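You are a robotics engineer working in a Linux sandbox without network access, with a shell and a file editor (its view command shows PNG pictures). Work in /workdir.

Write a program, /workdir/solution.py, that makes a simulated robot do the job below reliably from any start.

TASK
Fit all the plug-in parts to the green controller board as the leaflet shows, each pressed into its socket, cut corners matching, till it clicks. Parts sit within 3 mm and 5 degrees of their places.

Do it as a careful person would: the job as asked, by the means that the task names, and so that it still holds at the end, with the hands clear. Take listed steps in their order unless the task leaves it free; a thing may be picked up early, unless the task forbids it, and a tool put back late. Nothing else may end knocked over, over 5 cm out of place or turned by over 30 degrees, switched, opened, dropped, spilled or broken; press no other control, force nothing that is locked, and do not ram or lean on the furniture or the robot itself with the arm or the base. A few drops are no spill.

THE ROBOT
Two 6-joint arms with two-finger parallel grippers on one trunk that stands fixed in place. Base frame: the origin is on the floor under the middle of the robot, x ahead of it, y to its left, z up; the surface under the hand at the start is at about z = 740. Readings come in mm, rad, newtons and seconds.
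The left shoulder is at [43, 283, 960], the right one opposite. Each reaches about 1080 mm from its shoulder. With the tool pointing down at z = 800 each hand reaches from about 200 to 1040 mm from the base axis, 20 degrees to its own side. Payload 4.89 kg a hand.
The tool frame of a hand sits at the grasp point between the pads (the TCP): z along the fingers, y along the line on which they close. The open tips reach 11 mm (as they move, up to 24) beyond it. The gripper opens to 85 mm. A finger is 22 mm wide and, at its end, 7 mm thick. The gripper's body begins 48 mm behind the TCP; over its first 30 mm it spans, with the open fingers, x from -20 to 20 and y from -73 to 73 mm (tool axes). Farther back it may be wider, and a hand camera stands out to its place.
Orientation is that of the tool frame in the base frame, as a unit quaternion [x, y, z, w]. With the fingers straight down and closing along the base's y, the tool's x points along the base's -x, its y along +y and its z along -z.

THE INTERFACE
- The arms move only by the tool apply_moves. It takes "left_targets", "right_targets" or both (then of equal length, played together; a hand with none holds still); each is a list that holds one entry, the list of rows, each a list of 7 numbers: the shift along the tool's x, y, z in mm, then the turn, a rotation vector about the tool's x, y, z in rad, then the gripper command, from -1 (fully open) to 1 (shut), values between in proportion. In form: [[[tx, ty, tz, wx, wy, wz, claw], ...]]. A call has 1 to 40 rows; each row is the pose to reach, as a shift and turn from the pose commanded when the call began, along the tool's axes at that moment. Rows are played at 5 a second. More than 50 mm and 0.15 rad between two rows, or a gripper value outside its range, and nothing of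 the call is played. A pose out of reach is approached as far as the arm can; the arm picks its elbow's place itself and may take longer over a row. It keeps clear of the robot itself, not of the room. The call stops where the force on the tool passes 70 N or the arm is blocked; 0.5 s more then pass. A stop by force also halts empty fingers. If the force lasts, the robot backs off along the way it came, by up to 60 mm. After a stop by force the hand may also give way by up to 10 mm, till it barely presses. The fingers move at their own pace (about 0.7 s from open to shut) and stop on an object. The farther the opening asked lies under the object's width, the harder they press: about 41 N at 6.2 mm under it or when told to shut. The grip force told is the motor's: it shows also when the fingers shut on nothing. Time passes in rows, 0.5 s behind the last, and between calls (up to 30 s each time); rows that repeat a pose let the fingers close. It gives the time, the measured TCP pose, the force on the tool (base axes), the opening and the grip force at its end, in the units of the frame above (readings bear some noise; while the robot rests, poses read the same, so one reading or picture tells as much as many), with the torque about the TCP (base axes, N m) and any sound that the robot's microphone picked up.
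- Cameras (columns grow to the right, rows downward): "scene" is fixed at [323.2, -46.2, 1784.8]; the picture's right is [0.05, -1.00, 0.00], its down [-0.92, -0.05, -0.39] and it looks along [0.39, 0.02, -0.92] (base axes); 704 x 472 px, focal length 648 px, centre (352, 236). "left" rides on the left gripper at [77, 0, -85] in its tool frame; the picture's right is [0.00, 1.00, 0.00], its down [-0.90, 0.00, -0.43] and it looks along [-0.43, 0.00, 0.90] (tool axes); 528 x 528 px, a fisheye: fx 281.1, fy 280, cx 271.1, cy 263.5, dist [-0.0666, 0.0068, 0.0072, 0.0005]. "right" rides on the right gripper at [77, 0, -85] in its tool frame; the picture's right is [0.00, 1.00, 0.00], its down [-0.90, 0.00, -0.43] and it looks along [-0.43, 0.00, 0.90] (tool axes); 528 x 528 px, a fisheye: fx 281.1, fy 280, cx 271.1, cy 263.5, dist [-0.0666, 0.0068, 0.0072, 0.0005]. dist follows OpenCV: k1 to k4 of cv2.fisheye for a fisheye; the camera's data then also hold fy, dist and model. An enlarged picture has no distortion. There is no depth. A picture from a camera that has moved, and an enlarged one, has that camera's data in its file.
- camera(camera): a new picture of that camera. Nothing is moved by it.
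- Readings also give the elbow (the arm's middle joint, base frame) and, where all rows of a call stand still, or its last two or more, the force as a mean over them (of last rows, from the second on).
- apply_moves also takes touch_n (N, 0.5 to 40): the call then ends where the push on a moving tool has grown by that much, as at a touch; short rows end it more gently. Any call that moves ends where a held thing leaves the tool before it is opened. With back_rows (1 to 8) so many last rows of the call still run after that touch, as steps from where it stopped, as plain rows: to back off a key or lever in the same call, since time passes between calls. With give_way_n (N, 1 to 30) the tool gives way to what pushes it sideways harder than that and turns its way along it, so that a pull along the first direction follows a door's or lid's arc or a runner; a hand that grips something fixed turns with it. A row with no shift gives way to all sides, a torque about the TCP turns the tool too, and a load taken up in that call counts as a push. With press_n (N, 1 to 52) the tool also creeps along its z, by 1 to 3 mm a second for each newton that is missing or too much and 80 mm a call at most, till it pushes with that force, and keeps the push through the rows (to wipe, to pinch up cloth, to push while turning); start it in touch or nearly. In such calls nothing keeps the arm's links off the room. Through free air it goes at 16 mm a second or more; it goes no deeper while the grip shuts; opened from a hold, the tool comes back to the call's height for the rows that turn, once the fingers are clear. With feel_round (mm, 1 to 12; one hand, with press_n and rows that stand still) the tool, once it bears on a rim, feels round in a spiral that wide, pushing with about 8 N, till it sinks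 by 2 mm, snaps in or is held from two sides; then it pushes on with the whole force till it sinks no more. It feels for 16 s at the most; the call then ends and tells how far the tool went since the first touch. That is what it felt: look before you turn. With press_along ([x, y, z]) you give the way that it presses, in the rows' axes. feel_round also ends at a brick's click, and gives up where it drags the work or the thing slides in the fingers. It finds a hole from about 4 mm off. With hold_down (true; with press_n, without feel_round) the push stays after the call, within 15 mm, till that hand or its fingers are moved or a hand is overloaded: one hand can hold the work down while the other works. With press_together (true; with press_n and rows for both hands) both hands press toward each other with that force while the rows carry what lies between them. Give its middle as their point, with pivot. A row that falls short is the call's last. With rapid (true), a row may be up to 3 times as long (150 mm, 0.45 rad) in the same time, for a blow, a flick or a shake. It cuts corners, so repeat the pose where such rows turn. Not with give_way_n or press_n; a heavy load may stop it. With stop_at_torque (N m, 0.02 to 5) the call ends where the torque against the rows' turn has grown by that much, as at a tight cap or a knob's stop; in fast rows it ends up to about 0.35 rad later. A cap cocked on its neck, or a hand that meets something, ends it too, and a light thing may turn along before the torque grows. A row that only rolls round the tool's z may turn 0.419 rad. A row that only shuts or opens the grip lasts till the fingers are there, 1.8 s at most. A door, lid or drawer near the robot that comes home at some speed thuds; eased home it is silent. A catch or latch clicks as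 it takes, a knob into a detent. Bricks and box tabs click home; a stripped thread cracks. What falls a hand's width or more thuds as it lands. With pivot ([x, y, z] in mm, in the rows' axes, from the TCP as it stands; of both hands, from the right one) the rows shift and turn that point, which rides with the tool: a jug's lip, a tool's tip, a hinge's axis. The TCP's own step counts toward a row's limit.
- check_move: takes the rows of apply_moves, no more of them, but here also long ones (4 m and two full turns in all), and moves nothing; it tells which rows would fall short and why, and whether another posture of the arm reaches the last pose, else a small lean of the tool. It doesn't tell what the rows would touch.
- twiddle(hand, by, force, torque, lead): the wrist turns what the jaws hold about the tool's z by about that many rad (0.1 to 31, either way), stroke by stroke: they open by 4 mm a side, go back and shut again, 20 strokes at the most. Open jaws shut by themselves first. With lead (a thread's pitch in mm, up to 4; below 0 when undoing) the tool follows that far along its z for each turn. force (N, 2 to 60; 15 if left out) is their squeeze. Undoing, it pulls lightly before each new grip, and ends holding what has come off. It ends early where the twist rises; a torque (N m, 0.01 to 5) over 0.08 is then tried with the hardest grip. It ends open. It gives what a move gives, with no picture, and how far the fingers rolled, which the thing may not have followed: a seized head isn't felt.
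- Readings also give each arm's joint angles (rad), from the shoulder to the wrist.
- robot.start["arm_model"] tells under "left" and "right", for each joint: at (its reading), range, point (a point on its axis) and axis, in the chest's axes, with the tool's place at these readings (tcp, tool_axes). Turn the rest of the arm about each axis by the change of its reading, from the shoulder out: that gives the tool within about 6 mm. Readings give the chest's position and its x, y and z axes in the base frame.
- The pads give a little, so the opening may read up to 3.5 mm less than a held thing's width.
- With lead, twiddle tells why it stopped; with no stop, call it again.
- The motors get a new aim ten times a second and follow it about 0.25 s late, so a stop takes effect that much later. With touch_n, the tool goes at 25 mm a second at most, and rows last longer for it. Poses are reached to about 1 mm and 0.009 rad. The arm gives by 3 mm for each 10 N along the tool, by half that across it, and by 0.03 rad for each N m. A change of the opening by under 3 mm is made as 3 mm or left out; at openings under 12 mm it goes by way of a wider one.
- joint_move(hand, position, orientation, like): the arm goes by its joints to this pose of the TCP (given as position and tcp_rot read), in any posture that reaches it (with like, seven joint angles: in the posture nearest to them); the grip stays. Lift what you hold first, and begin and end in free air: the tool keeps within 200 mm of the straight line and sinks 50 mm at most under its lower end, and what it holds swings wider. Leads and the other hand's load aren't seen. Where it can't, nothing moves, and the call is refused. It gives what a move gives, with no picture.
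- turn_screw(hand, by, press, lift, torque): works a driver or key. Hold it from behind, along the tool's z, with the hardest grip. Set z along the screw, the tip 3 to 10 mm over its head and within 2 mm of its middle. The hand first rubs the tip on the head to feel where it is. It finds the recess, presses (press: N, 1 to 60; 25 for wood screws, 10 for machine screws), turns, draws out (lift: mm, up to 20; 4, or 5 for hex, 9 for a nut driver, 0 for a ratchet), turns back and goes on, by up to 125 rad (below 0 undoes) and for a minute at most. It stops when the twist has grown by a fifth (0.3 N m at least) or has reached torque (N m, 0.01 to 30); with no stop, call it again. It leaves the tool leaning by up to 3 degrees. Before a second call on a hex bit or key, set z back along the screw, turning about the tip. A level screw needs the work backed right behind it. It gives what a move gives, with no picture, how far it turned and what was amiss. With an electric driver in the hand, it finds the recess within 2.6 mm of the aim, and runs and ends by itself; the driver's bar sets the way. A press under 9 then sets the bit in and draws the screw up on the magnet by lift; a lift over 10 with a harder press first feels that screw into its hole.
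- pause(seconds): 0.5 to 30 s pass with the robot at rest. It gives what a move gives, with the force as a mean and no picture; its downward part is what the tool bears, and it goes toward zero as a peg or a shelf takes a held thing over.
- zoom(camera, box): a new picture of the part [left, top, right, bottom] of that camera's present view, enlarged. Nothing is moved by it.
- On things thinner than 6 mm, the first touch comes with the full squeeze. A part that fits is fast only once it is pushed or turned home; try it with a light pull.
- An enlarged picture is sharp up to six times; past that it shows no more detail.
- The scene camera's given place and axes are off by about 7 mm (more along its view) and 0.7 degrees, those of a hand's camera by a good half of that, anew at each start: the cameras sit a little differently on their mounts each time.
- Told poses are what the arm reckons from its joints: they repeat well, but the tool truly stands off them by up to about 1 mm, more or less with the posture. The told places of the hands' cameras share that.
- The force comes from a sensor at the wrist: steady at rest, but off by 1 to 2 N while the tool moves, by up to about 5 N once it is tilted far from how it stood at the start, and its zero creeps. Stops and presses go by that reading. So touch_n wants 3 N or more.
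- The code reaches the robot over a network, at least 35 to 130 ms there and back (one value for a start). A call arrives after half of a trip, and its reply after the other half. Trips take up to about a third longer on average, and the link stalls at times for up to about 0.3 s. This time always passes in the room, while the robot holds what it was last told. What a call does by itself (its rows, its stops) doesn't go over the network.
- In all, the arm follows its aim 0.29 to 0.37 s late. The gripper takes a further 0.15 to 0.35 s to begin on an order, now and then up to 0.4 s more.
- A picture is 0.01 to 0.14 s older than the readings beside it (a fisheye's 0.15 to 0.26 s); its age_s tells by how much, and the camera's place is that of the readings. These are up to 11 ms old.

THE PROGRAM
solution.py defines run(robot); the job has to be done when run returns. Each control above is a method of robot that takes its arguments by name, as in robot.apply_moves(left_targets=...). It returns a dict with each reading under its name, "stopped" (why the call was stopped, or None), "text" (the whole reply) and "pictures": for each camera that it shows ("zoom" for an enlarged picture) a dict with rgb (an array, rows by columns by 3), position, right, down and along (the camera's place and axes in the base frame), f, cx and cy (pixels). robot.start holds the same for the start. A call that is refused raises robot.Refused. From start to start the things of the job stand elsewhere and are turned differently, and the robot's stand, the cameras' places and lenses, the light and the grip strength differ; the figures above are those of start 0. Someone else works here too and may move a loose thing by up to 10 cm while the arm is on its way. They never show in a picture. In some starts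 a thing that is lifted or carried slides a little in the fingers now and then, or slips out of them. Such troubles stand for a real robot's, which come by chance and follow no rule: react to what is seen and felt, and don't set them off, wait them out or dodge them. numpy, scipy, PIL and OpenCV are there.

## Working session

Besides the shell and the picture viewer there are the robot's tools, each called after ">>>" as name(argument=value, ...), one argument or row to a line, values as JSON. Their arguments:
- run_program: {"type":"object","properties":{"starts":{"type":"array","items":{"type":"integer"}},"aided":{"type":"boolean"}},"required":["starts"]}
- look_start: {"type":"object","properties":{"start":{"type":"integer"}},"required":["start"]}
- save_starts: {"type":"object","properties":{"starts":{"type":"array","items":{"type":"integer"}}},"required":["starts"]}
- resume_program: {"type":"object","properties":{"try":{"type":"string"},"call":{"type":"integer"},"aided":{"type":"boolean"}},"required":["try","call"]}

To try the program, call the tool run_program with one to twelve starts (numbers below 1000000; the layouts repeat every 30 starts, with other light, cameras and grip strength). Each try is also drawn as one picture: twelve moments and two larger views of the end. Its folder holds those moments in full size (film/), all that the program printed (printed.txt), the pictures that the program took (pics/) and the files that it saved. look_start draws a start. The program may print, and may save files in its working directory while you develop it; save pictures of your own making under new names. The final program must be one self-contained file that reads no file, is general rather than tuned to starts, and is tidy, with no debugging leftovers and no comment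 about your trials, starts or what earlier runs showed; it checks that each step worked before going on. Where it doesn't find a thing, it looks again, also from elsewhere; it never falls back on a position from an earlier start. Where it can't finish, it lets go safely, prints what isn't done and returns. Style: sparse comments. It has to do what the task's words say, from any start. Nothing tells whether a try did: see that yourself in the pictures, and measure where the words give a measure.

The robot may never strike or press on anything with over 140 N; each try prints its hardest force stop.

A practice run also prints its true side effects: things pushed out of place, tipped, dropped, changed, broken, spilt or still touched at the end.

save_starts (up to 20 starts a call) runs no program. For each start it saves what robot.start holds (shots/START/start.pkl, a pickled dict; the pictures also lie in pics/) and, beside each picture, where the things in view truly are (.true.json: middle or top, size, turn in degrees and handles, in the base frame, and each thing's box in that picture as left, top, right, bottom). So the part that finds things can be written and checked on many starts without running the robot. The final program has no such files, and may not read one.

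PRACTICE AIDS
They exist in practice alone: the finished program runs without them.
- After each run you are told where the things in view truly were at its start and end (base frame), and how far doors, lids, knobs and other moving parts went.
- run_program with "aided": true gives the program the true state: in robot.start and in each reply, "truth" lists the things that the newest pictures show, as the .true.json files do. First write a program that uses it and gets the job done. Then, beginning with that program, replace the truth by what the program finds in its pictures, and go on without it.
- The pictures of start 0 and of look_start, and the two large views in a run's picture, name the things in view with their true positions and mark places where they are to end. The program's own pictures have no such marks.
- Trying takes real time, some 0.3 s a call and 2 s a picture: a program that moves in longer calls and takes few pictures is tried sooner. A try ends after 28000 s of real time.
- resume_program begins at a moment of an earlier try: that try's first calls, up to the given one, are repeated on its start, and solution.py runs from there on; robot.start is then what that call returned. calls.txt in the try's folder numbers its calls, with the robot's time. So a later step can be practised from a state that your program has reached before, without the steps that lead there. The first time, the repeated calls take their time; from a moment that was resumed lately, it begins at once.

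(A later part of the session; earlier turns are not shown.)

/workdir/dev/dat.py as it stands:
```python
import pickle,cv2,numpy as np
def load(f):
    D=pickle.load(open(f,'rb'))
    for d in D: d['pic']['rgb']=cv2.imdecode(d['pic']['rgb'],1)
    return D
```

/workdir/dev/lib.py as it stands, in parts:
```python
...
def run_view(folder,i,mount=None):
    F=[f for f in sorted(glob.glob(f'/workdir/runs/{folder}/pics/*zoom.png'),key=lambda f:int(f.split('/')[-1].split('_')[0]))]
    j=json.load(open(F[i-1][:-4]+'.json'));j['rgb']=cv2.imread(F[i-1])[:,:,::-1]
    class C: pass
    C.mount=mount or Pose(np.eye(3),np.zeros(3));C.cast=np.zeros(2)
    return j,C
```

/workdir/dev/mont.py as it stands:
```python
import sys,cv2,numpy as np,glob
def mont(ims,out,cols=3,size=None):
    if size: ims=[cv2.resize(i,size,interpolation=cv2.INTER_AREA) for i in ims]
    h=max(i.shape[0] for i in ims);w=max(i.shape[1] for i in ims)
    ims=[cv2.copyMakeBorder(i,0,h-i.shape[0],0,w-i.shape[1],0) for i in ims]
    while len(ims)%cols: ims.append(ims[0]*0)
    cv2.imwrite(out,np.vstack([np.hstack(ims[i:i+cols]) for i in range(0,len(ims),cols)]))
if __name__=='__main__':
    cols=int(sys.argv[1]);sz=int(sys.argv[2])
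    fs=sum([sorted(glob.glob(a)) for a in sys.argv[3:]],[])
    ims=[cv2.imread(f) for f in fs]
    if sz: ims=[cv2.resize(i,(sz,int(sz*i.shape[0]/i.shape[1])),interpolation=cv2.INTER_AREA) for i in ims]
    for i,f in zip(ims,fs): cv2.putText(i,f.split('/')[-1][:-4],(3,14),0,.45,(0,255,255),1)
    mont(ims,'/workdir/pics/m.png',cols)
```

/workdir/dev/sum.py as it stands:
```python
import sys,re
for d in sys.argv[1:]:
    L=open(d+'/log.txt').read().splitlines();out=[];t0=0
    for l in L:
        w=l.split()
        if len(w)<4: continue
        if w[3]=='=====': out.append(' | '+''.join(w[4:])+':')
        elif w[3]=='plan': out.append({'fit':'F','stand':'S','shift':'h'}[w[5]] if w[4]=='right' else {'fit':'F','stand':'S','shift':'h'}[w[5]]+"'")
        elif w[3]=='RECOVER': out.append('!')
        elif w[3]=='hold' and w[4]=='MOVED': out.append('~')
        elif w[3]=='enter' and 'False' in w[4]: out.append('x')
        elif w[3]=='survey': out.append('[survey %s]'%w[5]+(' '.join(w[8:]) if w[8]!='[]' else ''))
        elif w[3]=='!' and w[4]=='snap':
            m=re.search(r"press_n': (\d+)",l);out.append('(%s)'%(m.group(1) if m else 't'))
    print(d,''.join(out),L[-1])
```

>>> run_program(
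  starts=[10,14,15,16],
  aided=true,
)

```text
start 10: the program ran to its end; ended at 2373 s after 1220 calls; force stops 0; side effects: none; picture: runs/033_start10/film.png
truly, at the start (base frame, mm): grey timer module middle [565.0, -197.0, 747.0], turned -137.0 degrees; blue relay board middle [589.0, -86.0, 749.0], turned 45.0 degrees; blue relay board middle [818.0, 304.0, 750.0], turned 105.0 degrees; blue relay board middle [701.0, 283.0, 757.0], turned 62.0 degrees; black buzzer board middle [834.0, 76.0, 753.0], turned 180.0 degrees; orange fuse carrier middle [538.0, 294.0, 746.0], turned -52.0 degrees; red fuse carrier middle [925.0, -275.0, 746.0], turned -116.0 degrees; red lamp board middle [709.0, 209.0, 755.0], turned 60.0 degrees; yellow lamp board middle [644.0, -387.0, 748.0], turned -132.0 degrees; green lamp board middle [834.0, 126.0, 748.0], turned 175.0 degrees; green lamp board middle [862.0, -300.0, 748.0], turned 73.0 degrees; red lamp board middle [695.0, -332.0, 752.0], turned 0.0 degrees; yellow lamp board middle [924.0, 373.0, 748.0], turned 98.0 degrees; white coding block middle [664.0, -142.0, 747.0], turned 62.0 degrees; orange terminal block middle [830.0, 256.0, 747.0], turned -66.0 degrees; grey terminal block middle [832.0, -90.0, 747.0], turned -113.0 degrees
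truly, at the end (base frame, mm): grey timer module middle [760.0, 98.0, 778.0], turned -90.0 degrees; blue relay board middle [760.0, 40.0, 775.0], turned -90.0 degrees; blue relay board middle [760.0, -38.0, 775.0], turned -90.0 degrees; blue relay board middle [760.0, 1.0, 775.0], turned -90.0 degrees; black buzzer board middle [760.0, -86.0, 774.0], turned -90.0 degrees; orange fuse carrier middle [712.0, 112.0, 773.0], turned -90.0 degrees; red fuse carrier middle [712.0, 74.0, 773.0], turned -90.0 degrees; red lamp board middle [712.0, 36.0, 777.0], turned -90.0 degrees; yellow lamp board middle [712.0, 9.0, 777.0], turned -90.0 degrees; green lamp board middle [712.0, -18.0, 777.0], turned -90.0 degrees; green lamp board middle [712.0, -45.0, 777.0], turned -91.0 degrees; red lamp board middle [712.0, -72.0, 777.0], turned -90.0 degrees; yellow lamp board middle [712.0, -99.0, 777.0], turned -91.0 degrees; white coding block middle [664.0, 116.0, 774.0], turned -90.0 degrees; orange terminal block middle [664.0, 44.0, 773.0], turned -90.0 degrees; grey terminal block middle [664.0, 4.0, 773.0], turned -90.0 degrees
BZ1: the buzzer is not as expected
BZ1: the buzzer is not where it was seen
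BZ1: the buzzer is not where it was seen
TIMER: the timer has shifted in the fingers
while recovering: stopped in row 7 (right hand): the held thing left the tool; the commanded pose is now the measured one
F1: stopped in row 13 (left hand): the held thing left the tool; the commanded pose is now the measured one
All parts are fitted.

start 14: the program ran to its end; ended at 1943 s after 1048 calls; force stops 0; side effects: none; picture: runs/033_start14/film.png
truly, at the start (base frame, mm): grey timer module middle [432.0, -235.0, 747.0], turned -154.0 degrees; blue relay board middle [498.0, -336.0, 749.0], turned -49.0 degrees; blue relay board middle [479.0, 299.0, 749.0], turned -63.0 degrees; blue relay board middle [435.0, 325.0, 749.0], turned -1.0 degrees; black buzzer board middle [759.0, 374.0, 753.0], turned 90.0 degrees; orange fuse carrier middle [641.0, 176.0, 749.0], turned -2.0 degrees; red fuse carrier middle [823.0, -371.0, 746.0], turned -107.0 degrees; red lamp board middle [632.0, 287.0, 755.0], turned 45.0 degrees; yellow lamp board middle [694.0, -397.0, 748.0], turned 59.0 degrees; green lamp board middle [474.0, 37.0, 748.0], turned -62.0 degrees; green lamp board middle [582.0, -399.0, 748.0], turned -66.0 degrees; red lamp board middle [543.0, -293.0, 748.0], turned -49.0 degrees; yellow lamp board middle [714.0, 167.0, 748.0], turned -19.0 degrees; white coding block middle [813.0, -246.0, 746.0], turned 113.0 degrees; orange terminal block middle [780.0, 331.0, 747.0], turned -47.0 degrees; grey terminal block middle [723.0, -256.0, 752.0], turned -141.0 degrees
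truly, at the end (base frame, mm): grey timer module middle [660.0, 98.0, 777.0], turned -90.0 degrees; blue relay board middle [660.0, -38.0, 775.0], turned -90.0 degrees; blue relay board middle [660.0, 40.0, 775.0], turned -90.0 degrees; blue relay board middle [660.0, 1.0, 775.0], turned -90.0 degrees; black buzzer board middle [660.0, -86.0, 774.0], turned -90.0 degrees; orange fuse carrier middle [612.0, 112.0, 773.0], turned -90.0 degrees; red fuse carrier middle [612.0, 74.0, 773.0], turned -91.0 degrees; red lamp board middle [612.0, -72.0, 777.0], turned -91.0 degrees; yellow lamp board middle [612.0, -99.0, 777.0], turned -90.0 degrees; green lamp board middle [612.0, -18.0, 777.0], turned -90.0 degrees; green lamp board middle [612.0, -45.0, 777.0], turned -90.0 degrees; red lamp board middle [612.0, 36.0, 777.0], turned -90.0 degrees; yellow lamp board middle [612.0, 9.0, 777.0], turned -90.0 degrees; white coding block middle [564.0, 116.0, 774.0], turned -90.0 degrees; orange terminal block middle [564.0, 44.0, 773.0], turned -90.0 degrees; grey terminal block middle [564.0, 4.0, 773.0], turned -90.0 degrees
F2: the red fuse is not where it was seen
F2: the red fuse is not as expected
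F2: the red fuse is not where it was seen
RED 2: the red lamp is not as expected
All parts are fitted.

start 15: the program ran to its end; ended at 1764 s after 929 calls; force stops 0; side effects: none; picture: runs/033_start15/film.png
truly, at the start (base frame, mm): grey timer module middle [724.0, -480.0, 747.0], turned 161.0 degrees; blue relay board middle [550.0, -312.0, 749.0], turned -62.0 degrees; blue relay board middle [610.0, 133.0, 749.0], turned -180.0 degrees; blue relay board middle [665.0, 302.0, 749.0], turned -86.0 degrees; black buzzer board middle [922.0, 65.0, 753.0], turned 160.0 degrees; orange fuse carrier middle [881.0, 244.0, 746.0], turned 8.0 degrees; red fuse carrier middle [511.0, -143.0, 746.0], turned 92.0 degrees; red lamp board middle [467.0, 173.0, 748.0], turned -141.0 degrees; yellow lamp board middle [806.0, -490.0, 748.0], turned 49.0 degrees; green lamp board middle [831.0, 133.0, 748.0], turned -161.0 degrees; green lamp board middle [840.0, -165.0, 748.0], turned -47.0 degrees; red lamp board middle [837.0, 10.0, 748.0], turned 109.0 degrees; yellow lamp board middle [584.0, -134.0, 748.0], turned -83.0 degrees; white coding block middle [746.0, -369.0, 753.0], turned 86.0 degrees; orange terminal block middle [761.0, 278.0, 747.0], turned 144.0 degrees; grey terminal block middle [626.0, -309.0, 747.0], turned 120.0 degrees
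truly, at the end (base frame, mm): grey timer module middle [760.0, -2.0, 777.0], turned -90.0 degrees; blue relay board middle [760.0, -60.0, 775.0], turned -90.0 degrees; blue relay board middle [760.0, -99.0, 775.0], turned -90.0 degrees; blue relay board middle [760.0, -138.0, 775.0], turned -90.0 degrees; black buzzer board middle [760.0, -186.0, 774.0], turned -90.0 degrees; orange fuse carrier middle [712.0, 12.0, 773.0], turned -91.0 degrees; red fuse carrier middle [712.0, -26.0, 773.0], turned -90.0 degrees; red lamp board middle [712.0, -64.0, 777.0], turned -90.0 degrees; yellow lamp board middle [712.0, -199.0, 777.0], turned -90.0 degrees; green lamp board middle [712.0, -145.0, 777.0], turned -90.0 degrees; green lamp board middle [712.0, -118.0, 777.0], turned -90.0 degrees; red lamp board middle [712.0, -172.0, 777.0], turned -90.0 degrees; yellow lamp board middle [712.0, -91.0, 777.0], turned -90.0 degrees; white coding block middle [664.0, 16.0, 774.0], turned -90.0 degrees; orange terminal block middle [664.0, -56.0, 773.0], turned -89.0 degrees; grey terminal block middle [664.0, -96.0, 773.0], turned -90.0 degrees
K1: the relay is not where it was seen
All parts are fitted.

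start 16: the program ran to its end; ended at 1830 s after 974 calls; force stops 0; side effects: none; picture: runs/033_start16/film.png
truly, at the start (base frame, mm): grey timer module middle [785.0, -167.0, 747.0], turned -21.0 degrees; blue relay board middle [445.0, -355.0, 749.0], turned -8.0 degrees; blue relay board middle [912.0, 209.0, 749.0], turned 60.0 degrees; blue relay board middle [734.0, 195.0, 756.0], turned -105.0 degrees; black buzzer board middle [549.0, 181.0, 753.0], turned 146.0 degrees; orange fuse carrier middle [663.0, 312.0, 750.0], turned 88.0 degrees; red fuse carrier middle [794.0, -34.0, 746.0], turned -33.0 degrees; red lamp board middle [479.0, 152.0, 748.0], turned 125.0 degrees; yellow lamp board middle [767.0, -393.0, 748.0], turned 29.0 degrees; green lamp board middle [854.0, 260.0, 748.0], turned 47.0 degrees; green lamp board middle [512.0, -238.0, 748.0], turned -94.0 degrees; red lamp board middle [698.0, -312.0, 755.0], turned 121.0 degrees; yellow lamp board middle [718.0, 324.0, 748.0], turned 160.0 degrees; white coding block middle [536.0, -181.0, 746.0], turned 58.0 degrees; orange terminal block middle [791.0, 118.0, 747.0], turned -51.0 degrees; grey terminal block middle [656.0, -264.0, 754.0], turned 64.0 degrees
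truly, at the end (base frame, mm): grey timer module middle [710.0, 48.0, 778.0], turned -90.0 degrees; blue relay board middle [710.0, -49.0, 775.0], turned -90.0 degrees; blue relay board middle [710.0, -88.0, 775.0], turned -91.0 degrees; blue relay board middle [710.0, -10.0, 775.0], turned -89.0 degrees; black buzzer board middle [710.0, -136.0, 774.0], turned -91.0 degrees; orange fuse carrier middle [662.0, 62.0, 773.0], turned -90.0 degrees; red fuse carrier middle [662.0, 24.0, 773.0], turned -90.0 degrees; red lamp board middle [662.0, -14.0, 777.0], turned -90.0 degrees; yellow lamp board middle [662.0, -149.0, 777.0], turned -90.0 degrees; green lamp board middle [662.0, -95.0, 777.0], turned -89.0 degrees; green lamp board middle [662.0, -68.0, 777.0], turned -90.0 degrees; red lamp board middle [662.0, -122.0, 777.0], turned -90.0 degrees; yellow lamp board middle [662.0, -41.0, 777.0], turned -90.0 degrees; white coding block middle [614.0, 66.0, 774.0], turned -90.0 degrees; orange terminal block middle [614.0, -6.0, 773.0], turned -90.0 degrees; grey terminal block middle [614.0, -46.0, 773.0], turned -90.0 degrees
All parts are fitted.
```

```bash
cd /workdir; python3 dev/sum.py runs/033_*; for s in 10 14 15; do echo; grep -E -B3 -A1 "RECOVER" runs/033_start$s/log.txt | cut -c1-165; done
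```

```text
runs/033_start10 [survey 89] | BZ1:F'!!![survey 79]hS'F(30) | TIMER:SF~!SF(20) | K1:SF(20) | K2:S'F'(30) | K3:h'S'F'(12) | F2:SF(47) | F1:S'F'!h'~S'F'(30) | GREEN1:S'F'(12) | GREEN2:hSF(12) | YELLOW1:SF(12) | YELLOW2:h'S'F'~(12) | RED1:h'S'F'(30) | RED2:hS~F(30) | CALLKEYS:hSF(40) | 12VIN:S'F'(20) | CODE:hSF(30) | OUTA:hSF(20) | OUTB:S'~S'F'(20) 2372.5 #1220 p356 end cpu 311 mem 907
runs/033_start14 [survey 77] | BZ1:F'(30) | TIMER:SF~(30) | K1:SF(20) | K2:S'F'(30) | K3:hSF(30) | F2:S~!S!!h'S'F'(30) | F1:h'S'F'(20) | GREEN1:S'F'(30) | GREEN2:hSF(30) | YELLOW1:h'S'F'(20) | YELLOW2:hSF(20) | RED1:SF(30) | RED2:h'S'!S'F'~(20) | CALLKEYS:SF(30) | 12VIN:S'F'(20) | CODE:hSF(12) | OUTA:SF(30) | OUTB:h'S'F'(20) 1942.8 #1048 p291 end cpu 134 mem 741
runs/033_start15 [survey 66] | BZ1:SF(20) | TIMER:SF(20) | K1:!SF(20) | K2:S'F'(20) | K3:S'F'(30) | F2:SF(47) | F1:S'F'(40) | GREEN1:SF(12) | GREEN2:S'F'(30) | YELLOW1:SF(30) | YELLOW2:hS~F~(20) | RED1:SF~(30) | RED2:hSF(30) | CALLKEYS:SF(30) | 12VIN:h'S'F'x(30) | CODE:SF(12) | OUTA:SF(20) | OUTB:S'F'~(30) 1763.8 #929 p253 end cpu 109 mem 727
runs/033_start16 [survey 66] | BZ1:F'x(30) | TIMER:SF(20) | K1:S'F'(20) | K2:hSF(12) | K3:h'S'F'(20) | F2:h'S'F'(30) | F1:S'F'(40) | GREEN1:SF(30) | GREEN2:h'S'F'(20) | YELLOW1:S'~F'(30) | YELLOW2:S~F(30) | RED1:S'F'(12) | RED2:hSF(20) | CALLKEYS:SF(40) | 12VIN:h'S'F'(30) | CODE:SF(30) | OUTA:SF(30) | OUTB:h'S'F'(12) 1830.3 #974 p261 end cpu 113 mem 726

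  99.3 #68 p30 ===== BZ1
 133.9 #72 p32 examine buzzer [834.   76.1 753.2] up [ 0. -0.  1.] e0.71 c0.53 2 moved [-0.1  0.9 -0.1]  err [-0.   0.1  0.2] tilt 0/0
 133.9 #72 p32 plan left fit [834.   76.1 753.2] w23.0 f20 gap11 lean0 dn cpu 0.1
 148.1 #77 p33 RECOVER the buzzer is not as expected fit e0.15 c-1.20 best e0.71 c0.53
 156.6 #81 p35 RECOVER the buzzer is not where it was seen fit e0.14 c-1.20 best e0.14 c-1.20
 162.9 #87 p38 search cpu 14 lack ['buzzer']
 184.2 #93 p41 search cpu 12 lack []
 200.0 #97 p43 RECOVER the buzzer is not where it was seen fit e0.32 c0.18 best e0.32 c0.18
 206.6 #103 p46 search cpu 27 lack ['buzzer']
--
 528.3 #258 p100   hold MOVED g0.34 -> g0.81 [-0.   0.   4.8] 0 true [0.2 0.3 4.8] tilt 1/0 w14.8
 528.3 #258 p100   snap w52 true [0.2 0.3 0. ] tilt 1/0
 528.3 #259 p101   track [-0.2 -0.1  0. ] 0.02 deg share 1.00
 528.3 #259 p101 RECOVER the timer has shifted in the fingers fit e0.73 c0.49 best e0.69 c0.71
 530.0 #261 p102   hold same g0.95 true [ 0.4  0.2 -0.9] tilt 1/0 w14.8
--
1084.9 #543 p174   snap w31 true [0.6 0.5 0.3] tilt 2/0
1087.5 #544 p174   took w12.0
1090.6 #545 p174    ! None stopped in row 13 (left hand): the held thing left the tool; the commanded pose is now the measured one {}
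1090.6 #545 p174 RECOVER stopped in row 13 (left hand): the held thing left the tool; the commanded pose is now the measured one fit e0.73 c0.42 best e0.76 c0.61
1097.2 #552 p177 search cpu 3 lack []

 597.4 #313 p93   snap w51 true [0.9 0.3 0.6] tilt 1/15
 599.4 #315 p94   hold same g0.95 true [ 1.2 -0.4  1. ] tilt 14/0 w26.0
 603.8 #317 p94   feel True 0.5 [0.5 0.7 1.6]
 614.0 #323 p96 RECOVER the red fuse is not where it was seen fit e0.23 c-0.33 best e0.28 c-0.27
 620.5 #329 p99 search cpu 1 lack []
 627.2 #333 p101 examine red fuse [464.5 -55.8 746.1] up [ 0.  1. -0.] e0.73 c0.68 2 moved [ 0.7 -0.1  0. ]  err [ 0.5 -0.8  0.1] tilt 90/90
 627.2 #333 p101 plan right stand [464.5 -55.8 746.1] w25.9 f21 gap10 lean45 dn cpu 0.2
 631.5 #336 p102 RECOVER the red fuse is not as expected fit e0.17 c-1.20 best e0.73 c0.68
 638.0 #340 p104 RECOVER the red fuse is not where it was seen fit e0.14 c-1.20 best e0.15 c-1.20
 644.3 #346 p107 search cpu 1 lack []
--
1409.8 #758 p214   hold same g0.52 true [ 2.9  0.9 -0.3] tilt 96/93 w29.5
1415.8 #760 p214   feel True -0.5 [ 0.6 -0.9  0.4]
1419.5 #762 p214 plan left stand [464. 100. 748.] w17.0 f6 gap10 lean48 up cpu 0.1
1424.8 #765 p215 RECOVER the red lamp is not as expected fit e0.37 c0.26 best e0.73 c0.70
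1429.2 #769 p217 examine red lamp [468.  101.5 748. ] up [ 0.   1.  -0.1] e0.69 c0.61 2 moved [4.  1.5 0. ]  err [1.  0.5 0. ] tilt 94/94

 306.8 #160 p52   enter True [ 1.   0.2 -6.8]
 312.5 #164 p53   seated True e0.79 c0.38 [ 0.2  0.4 -0.1] err [-0.5 -0.9  0.2] tilt 0/0
 312.5 #164 p53 ===== K1
 317.7 #168 p55 RECOVER the relay is not where it was seen fit e0.20 c-1.18 best e0.20 c-1.18
 323.8 #174 p58 search cpu 0 lack []
```

View /workdir/runs/033_start14/film.png

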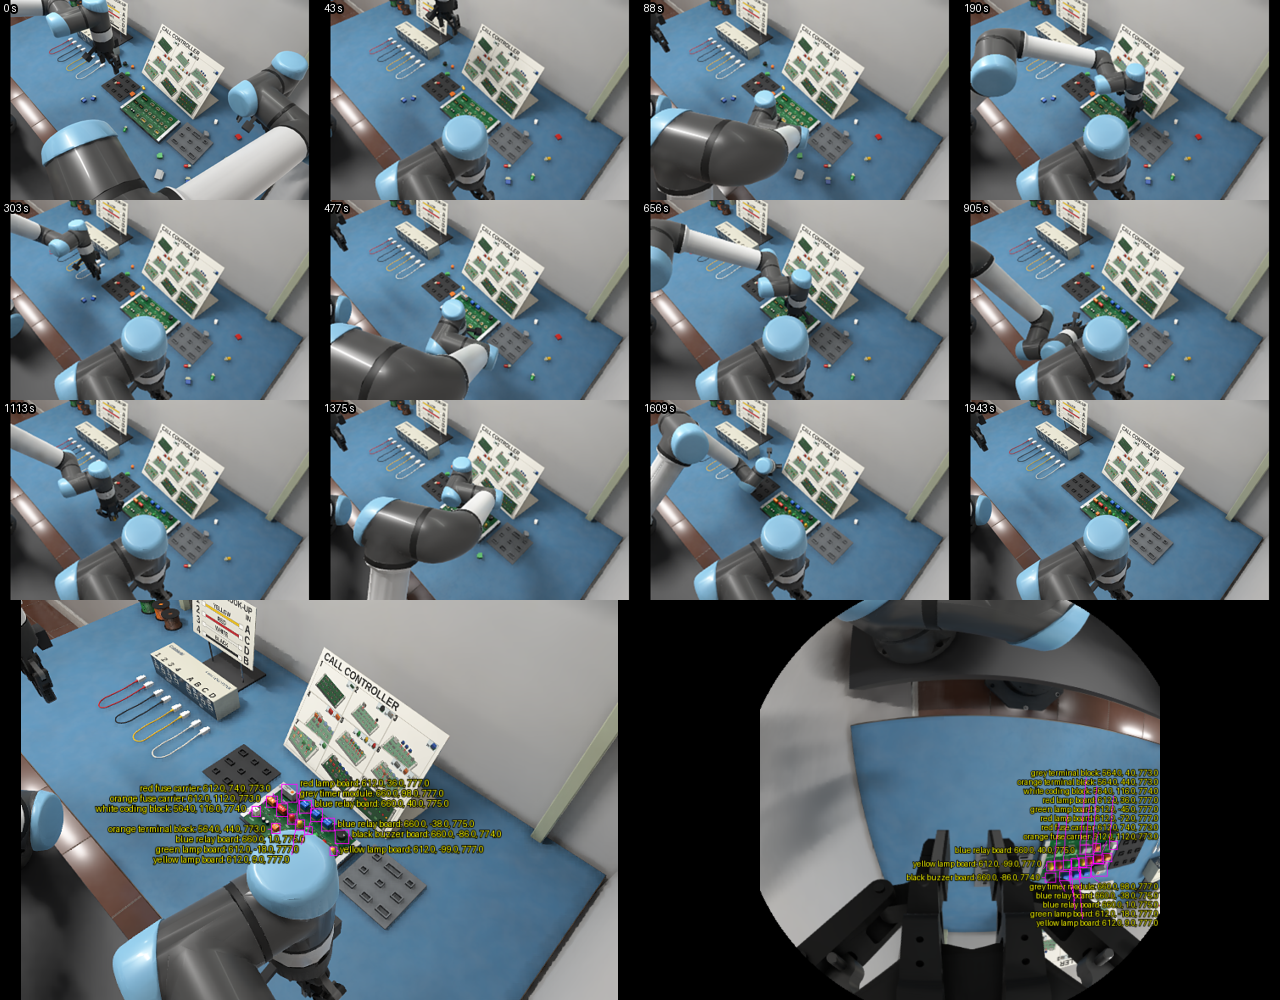

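```bash
cd /workdir; sed -n 16,24p runs/033_start10/log.txt | cut -c1-165; echo; awk '/===== F2/,/RECOVER/' runs/033_start14/log.txt | cut -c1-165; echo; awk '/===== RED 2/,/RECOVER/' runs/033_start14/log.txt | cut -c1-165; cd dev; python3 - <<'E'
from lib import *
ims=[cv2.resize(run_view('033_start10',i)[0]['rgb'][:,:,::-1],(360,360)) for i in (36,37,38,42)]
ims+=[cv2.resize(run_view('033_start14',i)[0]['rgb'][:,:,::-1],(360,360)) for i in (91,92,93,94)]
mont(ims,'../pics/a.png',4)
E
```

```text
 206.6 #103 p46 search cpu 27 lack ['buzzer']
 284.2 #151 p71   track [-0.5 -0.5  0. ] -0.11 deg share 1.00
 293.5 #155 p72   track [ 0.3 -0.5  0. ] 0.01 deg share 1.00
 293.5 #155 p72 survey cpu 79 18 lack []
 337.9 #161 p74 examine buzzer [848.8   8.6 753.3] up [ 0.  0. -1.] e0.78 c0.58 2 moved [-0.5  0.5  0. ]  err [ 14.8 -67.4   0.3] tilt 0/180
 337.9 #161 p74 plan right shift [848.8   8.6 753.3] w24.0 f15 gap10 lean40 dn cpu 1.3
 346.5 #164 p75   last e0.76 c0.24 [0.8 0.1 0.1] err [ 15.6 -67.4   0.3] tilt 0/180
 351.3 #166 p75   feel False 0.2 [-0.4  0.7  0.3]
 353.0 #168 p76   snap w100 true [ 0.7 -0.  -0.1] tilt 180/179

 565.7 #297 p87 ===== F2
 576.1 #301 p89 examine red fuse [ 822.  -371.1  746.1] up [-0.  1. -0.] e0.74 c0.72 2 moved [ 0.7  0.6 -0. ]  err [-1.  -0.1  0.1] tilt 90/90
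 576.1 #301 p89 plan right stand [ 822.  -371.1  746.1] w25.9 f23 gap10 lean35 dn cpu 0.7
 584.8 #305 p90   last e0.81 c0.61 [ 0.3 -0.2 -0. ] err [-0.8 -0.3  0.1] tilt 90/90
 589.4 #307 p90   feel False -0.6 [-0.3  0.9 -2.8]
 590.8 #309 p91   snap w57 true [-0.5  0.1  0.4] tilt 90/90
 593.4 #310 p91   took w26.0
 593.4 #311 p92   hold same g0.92 true [-0.   0.3 -0.1] tilt 90/90 w26.0
 597.4 #313 p93   hold MOVED g0.26 -> g0.68 [0.3 0.  0.4] 15 true [1.2 0.3 1.1] tilt 1/0 w26.0
 597.4 #313 p93   snap w51 true [0.9 0.3 0.6] tilt 1/15
 599.4 #315 p94   hold same g0.95 true [ 1.2 -0.4  1. ] tilt 14/0 w26.0
 603.8 #317 p94   feel True 0.5 [0.5 0.7 1.6]
 614.0 #323 p96 RECOVER the red fuse is not where it was seen fit e0.23 c-0.33 best e0.28 c-0.27

1378.3 #741 p208 ===== RED 2
1387.4 #746 p210 examine red lamp [633.  287.9 754.5] up [-0.   1.  -0.1] e0.73 c0.70 2 moved [ 0.4 -0.4 -0. ]  err [ 1.   0.9 -0.5] tilt 94/93
1387.4 #746 p210 plan left shift [633.  287.9 754.5] w31.3 f7 gap10 lean3 dn cpu 1.8
1396.2 #749 p211   last e0.80 c0.74 [-0.4 -0.   0. ] err [ 0.6  0.9 -0.5] tilt 94/93
1400.8 #751 p211   feel False 0.5 [-0.3 -0.9  2.1]
1402.5 #753 p212   snap w51 true [ 2.5  0.6 -0.5] tilt 96/93
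1406.3 #755 p212   took w29.5
1406.3 #756 p213   hold same g0.59 true [ 2.   0.9 -0.6] tilt 96/93 w29.5
1409.8 #758 p214   hold same g0.52 true [ 2.9  0.9 -0.3] tilt 96/93 w29.5
1415.8 #760 p214   feel True -0.5 [ 0.6 -0.9  0.4]
1419.5 #762 p214 plan left stand [464. 100. 748.] w17.0 f6 gap10 lean48 up cpu 0.1
1424.8 #765 p215 RECOVER the red lamp is not as expected fit e0.37 c0.26 best e0.73 c0.70
```

View /workdir/pics/a.png

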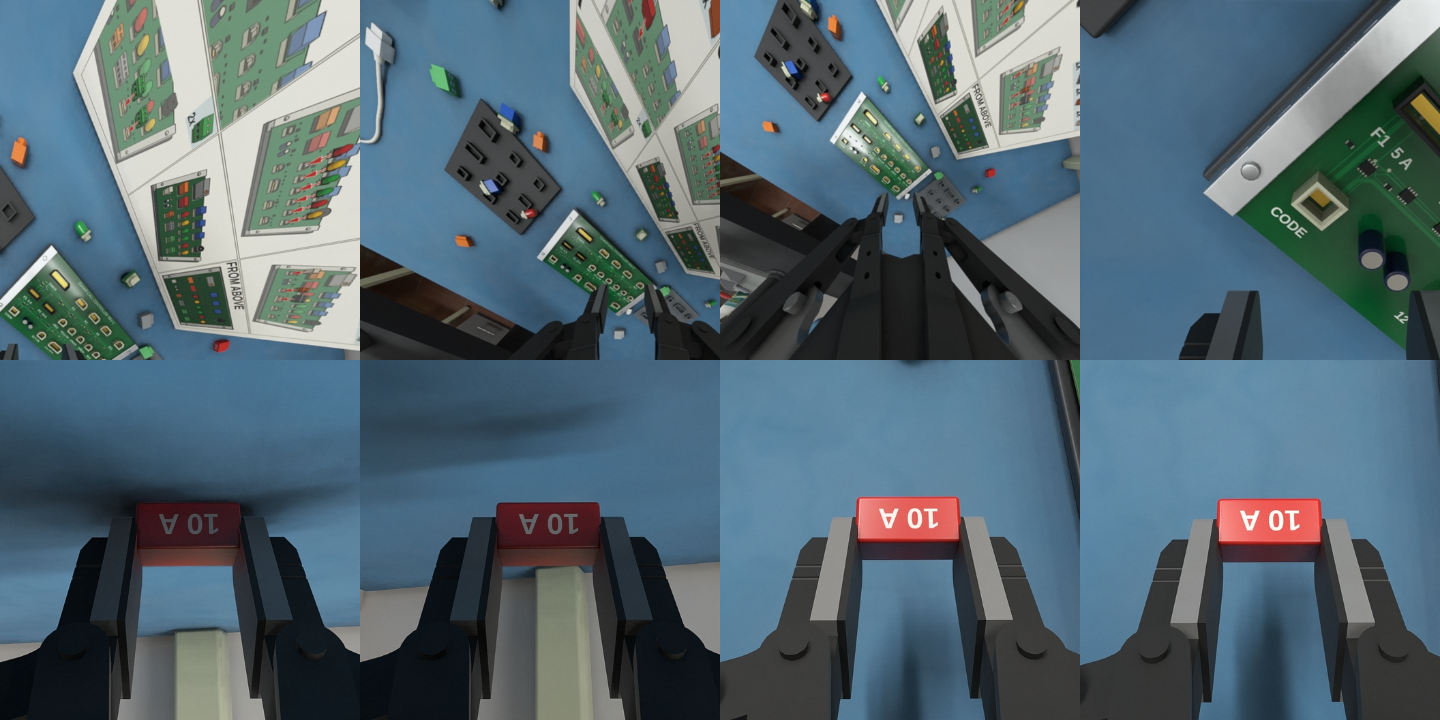

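```bash
cd /workdir; cat src/h_plan.py
```

```text
PARK = {'left': Pose(DOWN, (330, 470, 1090)), 'right': Pose(DOWN, (300, -330, 1090))}
STEEPEST = rad(58)
LINK_RADII = np.array([62, 66, 74, 62, 58, 58, 62, 80])
BALL = unit(np.array([(x, y, z) for x in (-1, 0, 1) for y in (-1, 0, 1) for z in (-1, 0, 1) if x or y or z], float))


def surface(vertices, step):
    points = []
    for a, b, c in vertices[ConvexHull(vertices).simplices]:
        n = int(max(np.linalg.norm(a - b), np.linalg.norm(b - c), np.linalg.norm(c - a)) / step) + 1
        points += [a + ((b - a) * i + (c - a) * j) / n for i in range(n + 1) for j in range(n + 1 - i)]
    points = np.array(points)
    return np.vstack([vertices, points[np.unique((points / step).round(), axis=0, return_index=True)[1]]])


@cache
def gripper_points(opening):
    """Points on the gripper at a whole-numbered opening, and the room that each needs below it."""
    points = np.vstack([surface(solid, 4 if solid[:, 2].max() > 0 else 11) for solid in gripper(opening)]).astype('f')
    return points, np.where(points[:, 2] > tip_reach(opening) - 39, 1.2, 6).astype('f')


@cache
def chords(kind, axis):
    """Points across one of a part's axes, and where the part begins and ends along that axis at each."""
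    along = np.eye(3)[axis]
    points = plane_grid(Pose(swing(EZ, along), np.zeros(3)), 21, 21, 0.75).reshape(-1, 3)
    begin, end = np.full(len(points), np.inf), np.full(len(points), -np.inf)
    for planes in kind.hulls:
        rate = np.where(np.abs(planes[:, axis]) < 1e-4, 1e-9, planes[:, axis])
        t = -(points @ planes[:, :3].T + planes[:, 3]) / rate
        enter, leave = t[:, rate < 0].max(1), t[:, rate > 0].min(1)
        begin = np.where(enter < leave, np.minimum(begin, enter), begin)
        end = np.where(enter < leave, np.maximum(end, leave), end)
    hit = begin < end
    return points[hit], begin[hit], end[hit]


class Grasp:
    """The tool's pose in a part's frame, the width that the fingers close on, and how firm that hold is."""

    def __init__(self, R, tip, width, span, firmness):
        self.pose = Pose(R, tip - R[:, 2] * tip_reach(width))
        self.width, self.span, self.firmness = width, span, firmness

    def shifted(self, pose):
        grasp = copy(self)
        grasp.pose = pose
        return grasp


@cache
def grasps(kind, axis, turn, side):
    """The holds that close along an axis and come from turn degrees round it; side puts the camera left or right."""
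    points, begin, end = chords(kind, axis)
    closing = np.eye(3)[axis]
    approach = rot(closing * rad(turn)) @ (EY if axis == 2 else -EZ)
    across = np.cross(closing, approach)
    R = np.c_[across * side, closing * side, approach]
    found = []
    for shift in np.arange(-12, 13, 2.0):
        for depth in np.arange(-9, 15, 0.75):
            inset = np.minimum(11 - np.abs(points @ across - shift), depth - points @ approach)
            sure, maybe = inset > 0.8, inset > -1.2
            if sure.sum() < 30:
                continue
            low, high = begin[sure].min(), end[sure].max()
            if high - low < end[maybe].max() - begin[maybe].min() - 0.3:
                continue
            small, large = sorted((points[sure & (begin < low + 0.2)], points[sure & (end > high - 0.2)]), key=len)
            if len(large) < 10 or np.linalg.norm(small.mean(0) - large.mean(0)) > 3.5:
                continue
            narrow, wide = np.sqrt(12 * np.linalg.eigvalsh(np.cov(large.T))[1:].clip(0))
            firmness = min(wide, 14) + min(narrow, 8) + min(sure.sum() / 70, 5) - np.abs(shift) / 6 - 5 * (len(small) < 25)
            tip = across * shift + approach * depth + closing * (low + high) / 2
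            if wide > 4.5:
                found.append(Grasp(R, tip, high - low, 2 * np.abs(kind.corners[:, axis] - tip[axis]).max(), firmness))
    return sorted(found, key=lambda g: -g.firmness)


def fitting_grasp(kind, side):
    """From above, across the part's depth, just clear of the socket or of the part's own little board."""
    width = np.ptp(kind.solids[-1][1][:, 1])
    return Grasp(np.c_[-EX * side, EY * side, -EZ], EZ * max(kind.shoulder + 2.5, kind.foot[2] + 11), width, width + 1, 20)


def way_out(pose):
    """As nearly upward as the tool can go without a finger meeting what is between them."""
    return unit(EZ - pose.R[:, 1] * pose.R[2, 1])


def leaning(R):
    return angle(R[:, 2], -EZ)


class Room:
    """Answers where a hand has room, with one of the parts, if any, taken out of the map."""

    def __init__(self, scene, without=None):
        self.scene, self.height = scene, scene.heights(without)
        self.roomy = np.maximum(widen(self.height, 8) + 8, np.float32(scene.table + 38))
        self.passable = np.maximum(widen(self.height, 4) + 4, np.float32(scene.table + 30))

    def admits(self, pose, opening, height=None, load=None):
        points, room = gripper_points(round(opening))
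        if load is not None:
            points, room = np.vstack([points, load]), np.r_[room, np.zeros(len(load))]
        height = self.height if height is None else height
        for some in slice(None, None, 16), slice(None):
            placed = pose(points[some])
            if (placed[:, 2] - room[some] < height[cells(placed)]).any():
                return False
        return True

    def sees(self, eye, point):
        ray = point + np.outer(np.arange(20, 150, 4), unit(eye - point))
        return bool((ray[:, 2] > self.height[cells(ray)]).all())

    def arm_clear(self, hand, poses):
        fine, roll, links = hand.posture(poses)
        points = links[:, :, None] + LINK_RADII[:, None, None] * BALL
        parked = PARK[hand.other.side]
        others = np.vstack([hand.other.posture([parked])[2][0], parked(np.outer([0, -100], EZ))])
        ours = np.vstack([links.reshape(-1, 3), *(q(np.outer([0, -100], EZ)) for q in poses)])
        return bool(fine.all() and (np.abs(np.diff(roll)) < 1).all() and (points[..., 2] > self.height[cells(points)]).all()
                    and np.linalg.norm(ours[:, None] - others, axis=2).min() > 195)

    def hover(self, pose, opening, load=None, least=30):
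        """The lowest pose above a pose from which the hand may travel, or None."""
        for rise in range(least, 200, 10):
            above = pose.moved(way_out(pose) * min(rise, 25) + EZ * max(rise - 25, 0))
            if self.admits(above, opening, self.roomy, load):
                return above
        return None

    def route(self, hand, start, goal, opening, load=None):
        """Corners of a free way between two poses, or None."""
        if not self.arm_clear(hand, [goal]):
            return None
        for pull in 0, 0.5, 1:
            for rise in 0, 40, 100, 180, 280:
                top = max(start.p[2], goal.p[2]) if pull or rise else 0
                top = min(top + rise, max(top, 1090))
                a, b = (q.moved(EZ * max(top - q.p[2], 0)) for q in (start, goal))
                middle = (a.p + b.p) / 2
                middle[:2] += pull * (np.array([500, 0.4 * hand.base[1]]) - middle[:2])
                corners = [a, Pose(a.R, middle), Pose(b.R, middle), b, goal] if pull else [a, b, goal]
                corners = [q for p, q in zip([start] + corners, corners) if np.abs(p.p - q.p).max() + np.abs(p.R - q.R).max() > 1e-6]
                poses = [q for p, n in zip([start] + corners, corners) for q in hand.between(p, n, 16)]
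                if not poses or (self.arm_clear(hand, poses) and all(self.admits(q, opening, self.passable, load) for q in poses)):
                    return corners
        return None

    def vantage(self, hand, point, direction, distance):
        """A route to a pose from which the hand's camera sees a point from a direction, or None."""
        yaw = yaw_and_tilt(hand.pose.R)[0]
        for farther in 1, 1.35, 1.9:
            for turn in rad([0, 45, -45, 90, -90, 135, -135, 180]):
                R = attitude(yaw + turn)
                sight = R @ unit(EZ - 0.06 * EX)
                R = rot(unit(np.cross(sight, -direction)) * max(angle(sight, -direction) - rad(20), 0)) @ R
                goal = Pose(R, point + direction * distance * farther - R @ LENS)
                if leaning(R) < STEEPEST and self.admits(goal, hand.opening, self.roomy) and self.sees(goal(LENS), point):
                    corners = self.route(hand, hand.pose, goal, hand.opening)
                    if corners is not None:
                        return corners
        return None

    def spots(self, near):
        """Free places on the table to stand a part on, those nearest to a point first."""
        scene = self.scene
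        free = (self.height[::4, ::4] < scene.table + 1) & (widen(scene.tall, 110)[::4, ::4] == 0)
        free[:(scene.front + 50) // 4] = False
        room = ndimage.distance_transform_edt(free) * 4
        places = ground_grid(scene.table, 4).astype(float)
        cost = np.linalg.norm(places - near, axis=2) + 5 * (55 - room).clip(0)
        cost[(room < 28) | (np.abs(places[..., 1] - scene.board.p[1]) > 380)] = np.inf
        while np.isfinite(cost.min()):
            spot = places.reshape(-1, 3)[cost.argmin()]
            cost[np.linalg.norm(places - spot, axis=2) < 40] = np.inf
            yield spot

    def handy(self, hand, rest):
        """Whether a part at rest stands, or lies so that the hand can come at it from the side of its top."""
        if rest.R[2, 2] > 0.9:
            return True
        heading = np.arctan2(rest.R[1, 2], rest.R[0, 2])
        tools = [Pose(rot(EZ * (heading + aside)) @ rot(EY * lean) @ DOWN, rest.p + EZ * 28)
                 for aside, lean in rad([(-8, 57), (0, 35), (8, 57)])]
        return self.arm_clear(hand, tools) and all(self.admits(tool, 55) for tool in tools)

    def landing(self, hand, start, kind, grasp, up, skip=0, picky=True):
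        """Where a held part can be put down with its direction up on top: (the part's pose, the route), or None."""
        raised = sorted(rotations([up], 24), key=lambda R: -np.trace(start.R.T @ R @ grasp.pose.R))
        load = grasp.pose.inv()(kind.corners)
        near = self.scene.board.p + [-150, np.clip(start.p[1] - self.scene.board.p[1], -90, 90), 0]
        for spot in islice(self.spots(near), skip, skip + 8):
            for R in raised:
                rest = Pose(R, spot - EZ * (kind.corners @ R[2]).min())
                tool = rest * grasp.pose
                if (self.arm_clear(hand, [tool]) and self.admits(tool.moved(EZ * 1.2), grasp.span + 10)
                        and (not picky or self.handy(hand, rest))):
                    above = self.hover(tool, grasp.span + 10, load, 20)
                    corners = above and self.route(hand, start, above, grasp.width, load)
                    if corners is not None:
                        return rest, corners
        return None

    def way_to(self, hand, plan):
        """The route to the pose from which a hand carries out a plan, or None if any of it has no room."""
        tool, kind = plan.tool, plan.part.kind
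        steps = [tool.moved(way_out(tool) * k) for k in (0, 8, 16)]
        if not (self.arm_clear(hand, [tool]) and all(self.admits(q, plan.opening) for q in steps)):
            return None
        above = self.hover(tool, plan.opening, plan.grasp.pose.inv()(kind.corners))
        if above is None or (plan.up is not None and not self.landing(hand, above, kind, plan.grasp, plan.up)):
            return None
        return self.route(hand, hand.pose, above, plan.opening)

    def nudges(self, part):
        """Level pushes with the shut fingertips, the most promising first: (the tool's first pose, its shift)."""
        points, found = part.pose(part.kind.skin), []
        for heading in rad(np.arange(0, 360, 15)):
            way = rot(EZ * heading) @ EX
            behind = part.pose.p + way * (((points - part.pose.p) @ way).min() - 13)
            for turn, lift in product(rad([0, 90, 180, 270]), (-2, 3)):
                begin, length = Pose(attitude(heading + turn), behind + EZ * (tip_reach(0) + lift)), 0
                while length < 60 and self.admits(begin.moved(way * length), 0):
                    ahead = points + way * max(length - 14, 0)
                    if np.mean(ahead[:, 2] < self.height[cells(ahead)] - 5) > 0.12 or ahead[:, 0].min() < self.scene.front + CORNER[0] + 40:
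                        break
                    length += 4
                if length > 10:
                    around = plane_grid(level(part.pose.p + way * (length - 14)), 50, 50, 4)
                    found.append((length - 3 * self.height[cells(around)].mean(), begin, way * (length - 4)))
        return [f[1:] for f in sorted(found, key=lambda f: -f[0])]


class Plan:
    """How a part is taken; up is the part's direction that is to end on top, or None if it goes to its socket."""

    def __init__(self, part, grasp, opening, up=None, tilt=np.eye(3)):
        self.part, self.grasp, self.opening, self.up, self.tilt = part, grasp, opening, up, tilt

    @property
    def tool(self):
        return Pose(self.tilt @ self.part.pose.R, self.part.pose.p) * self.grasp.pose


def clears_table(kind, grasp, up):
    points, room = gripper_points(round(grasp.span + 10))
    return (points @ (up @ grasp.pose.R) - room).min() + grasp.pose.p @ up > (kind.corners @ up).min() + 0.3


def holds(room, part, ups, levelled):
    """Plans, the best first, for taking a part so that it can be put down with one of the ups on top."""
    kind, found = part.kind, []
    for axis in range(3):
        closing = part.pose.R[:, axis]
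        slope = abs(closing[2])
        if slope > 0.65 or (levelled and slope < 0.1):
            continue
        tilt = swing(closing, unit(closing * [1, 1, 1 - levelled]))
        for turn, side in ((turn, side) for turn in range(0, 360, 5 if len(ups) == 1 else 10) for side in (1, -1)):
            approach = rot(np.eye(3)[axis] * rad(turn)) @ (EY if axis == 2 else -EZ)
            lean = angle(tilt @ part.pose.R @ approach, -EZ)
            up = min(ups, key=lambda u: angle(approach, -u) + 3 * abs(u[axis]))
            if lean > STEEPEST or angle(approach, -up) > STEEPEST or abs(up[axis]) > 0.25:
                continue
            plans = (Plan(part, grasp, grasp.span + gap + 20 * levelled * slope, up, tilt)
                     for grasp in grasps(kind, axis, turn, side) if clears_table(kind, grasp, up) for gap in (10, 5))
            for plan in plans:
                if room.admits(plan.tool, plan.opening) and room.admits(plan.tool, plan.grasp.width + 3):
                    tight = plan.opening < plan.grasp.span + 6
                    found.append((plan.grasp.firmness - 3 * tight - 8 * max(lean, angle(approach, -up)), plan))
                    break
    return [plan for _, plan in sorted(found, key=lambda f: -f[0])]


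def choices(room, part, vary):
    """Groups of plans for a part: fit it, stand it up, move it into the open, or squeeze it level to move it."""
    if part.upright and vary % 4 < 3:
        fitting = [fitting_grasp(part.kind, side) for side in (1, -1)]
        yield [Plan(part, grasp, grasp.span + gap) for gap in (11, 5) for grasp in fitting[::1 - vary % 2 * 2]]
    if part.upright or vary % 3 < 2:
        yield holds(room, part, [EZ], False)
    yield holds(room, part, part.kind.rests[:4], False)
    yield holds(room, part, part.kind.rests[:4], True)
    if vary:
        yield from choices(room, part, 0)
```

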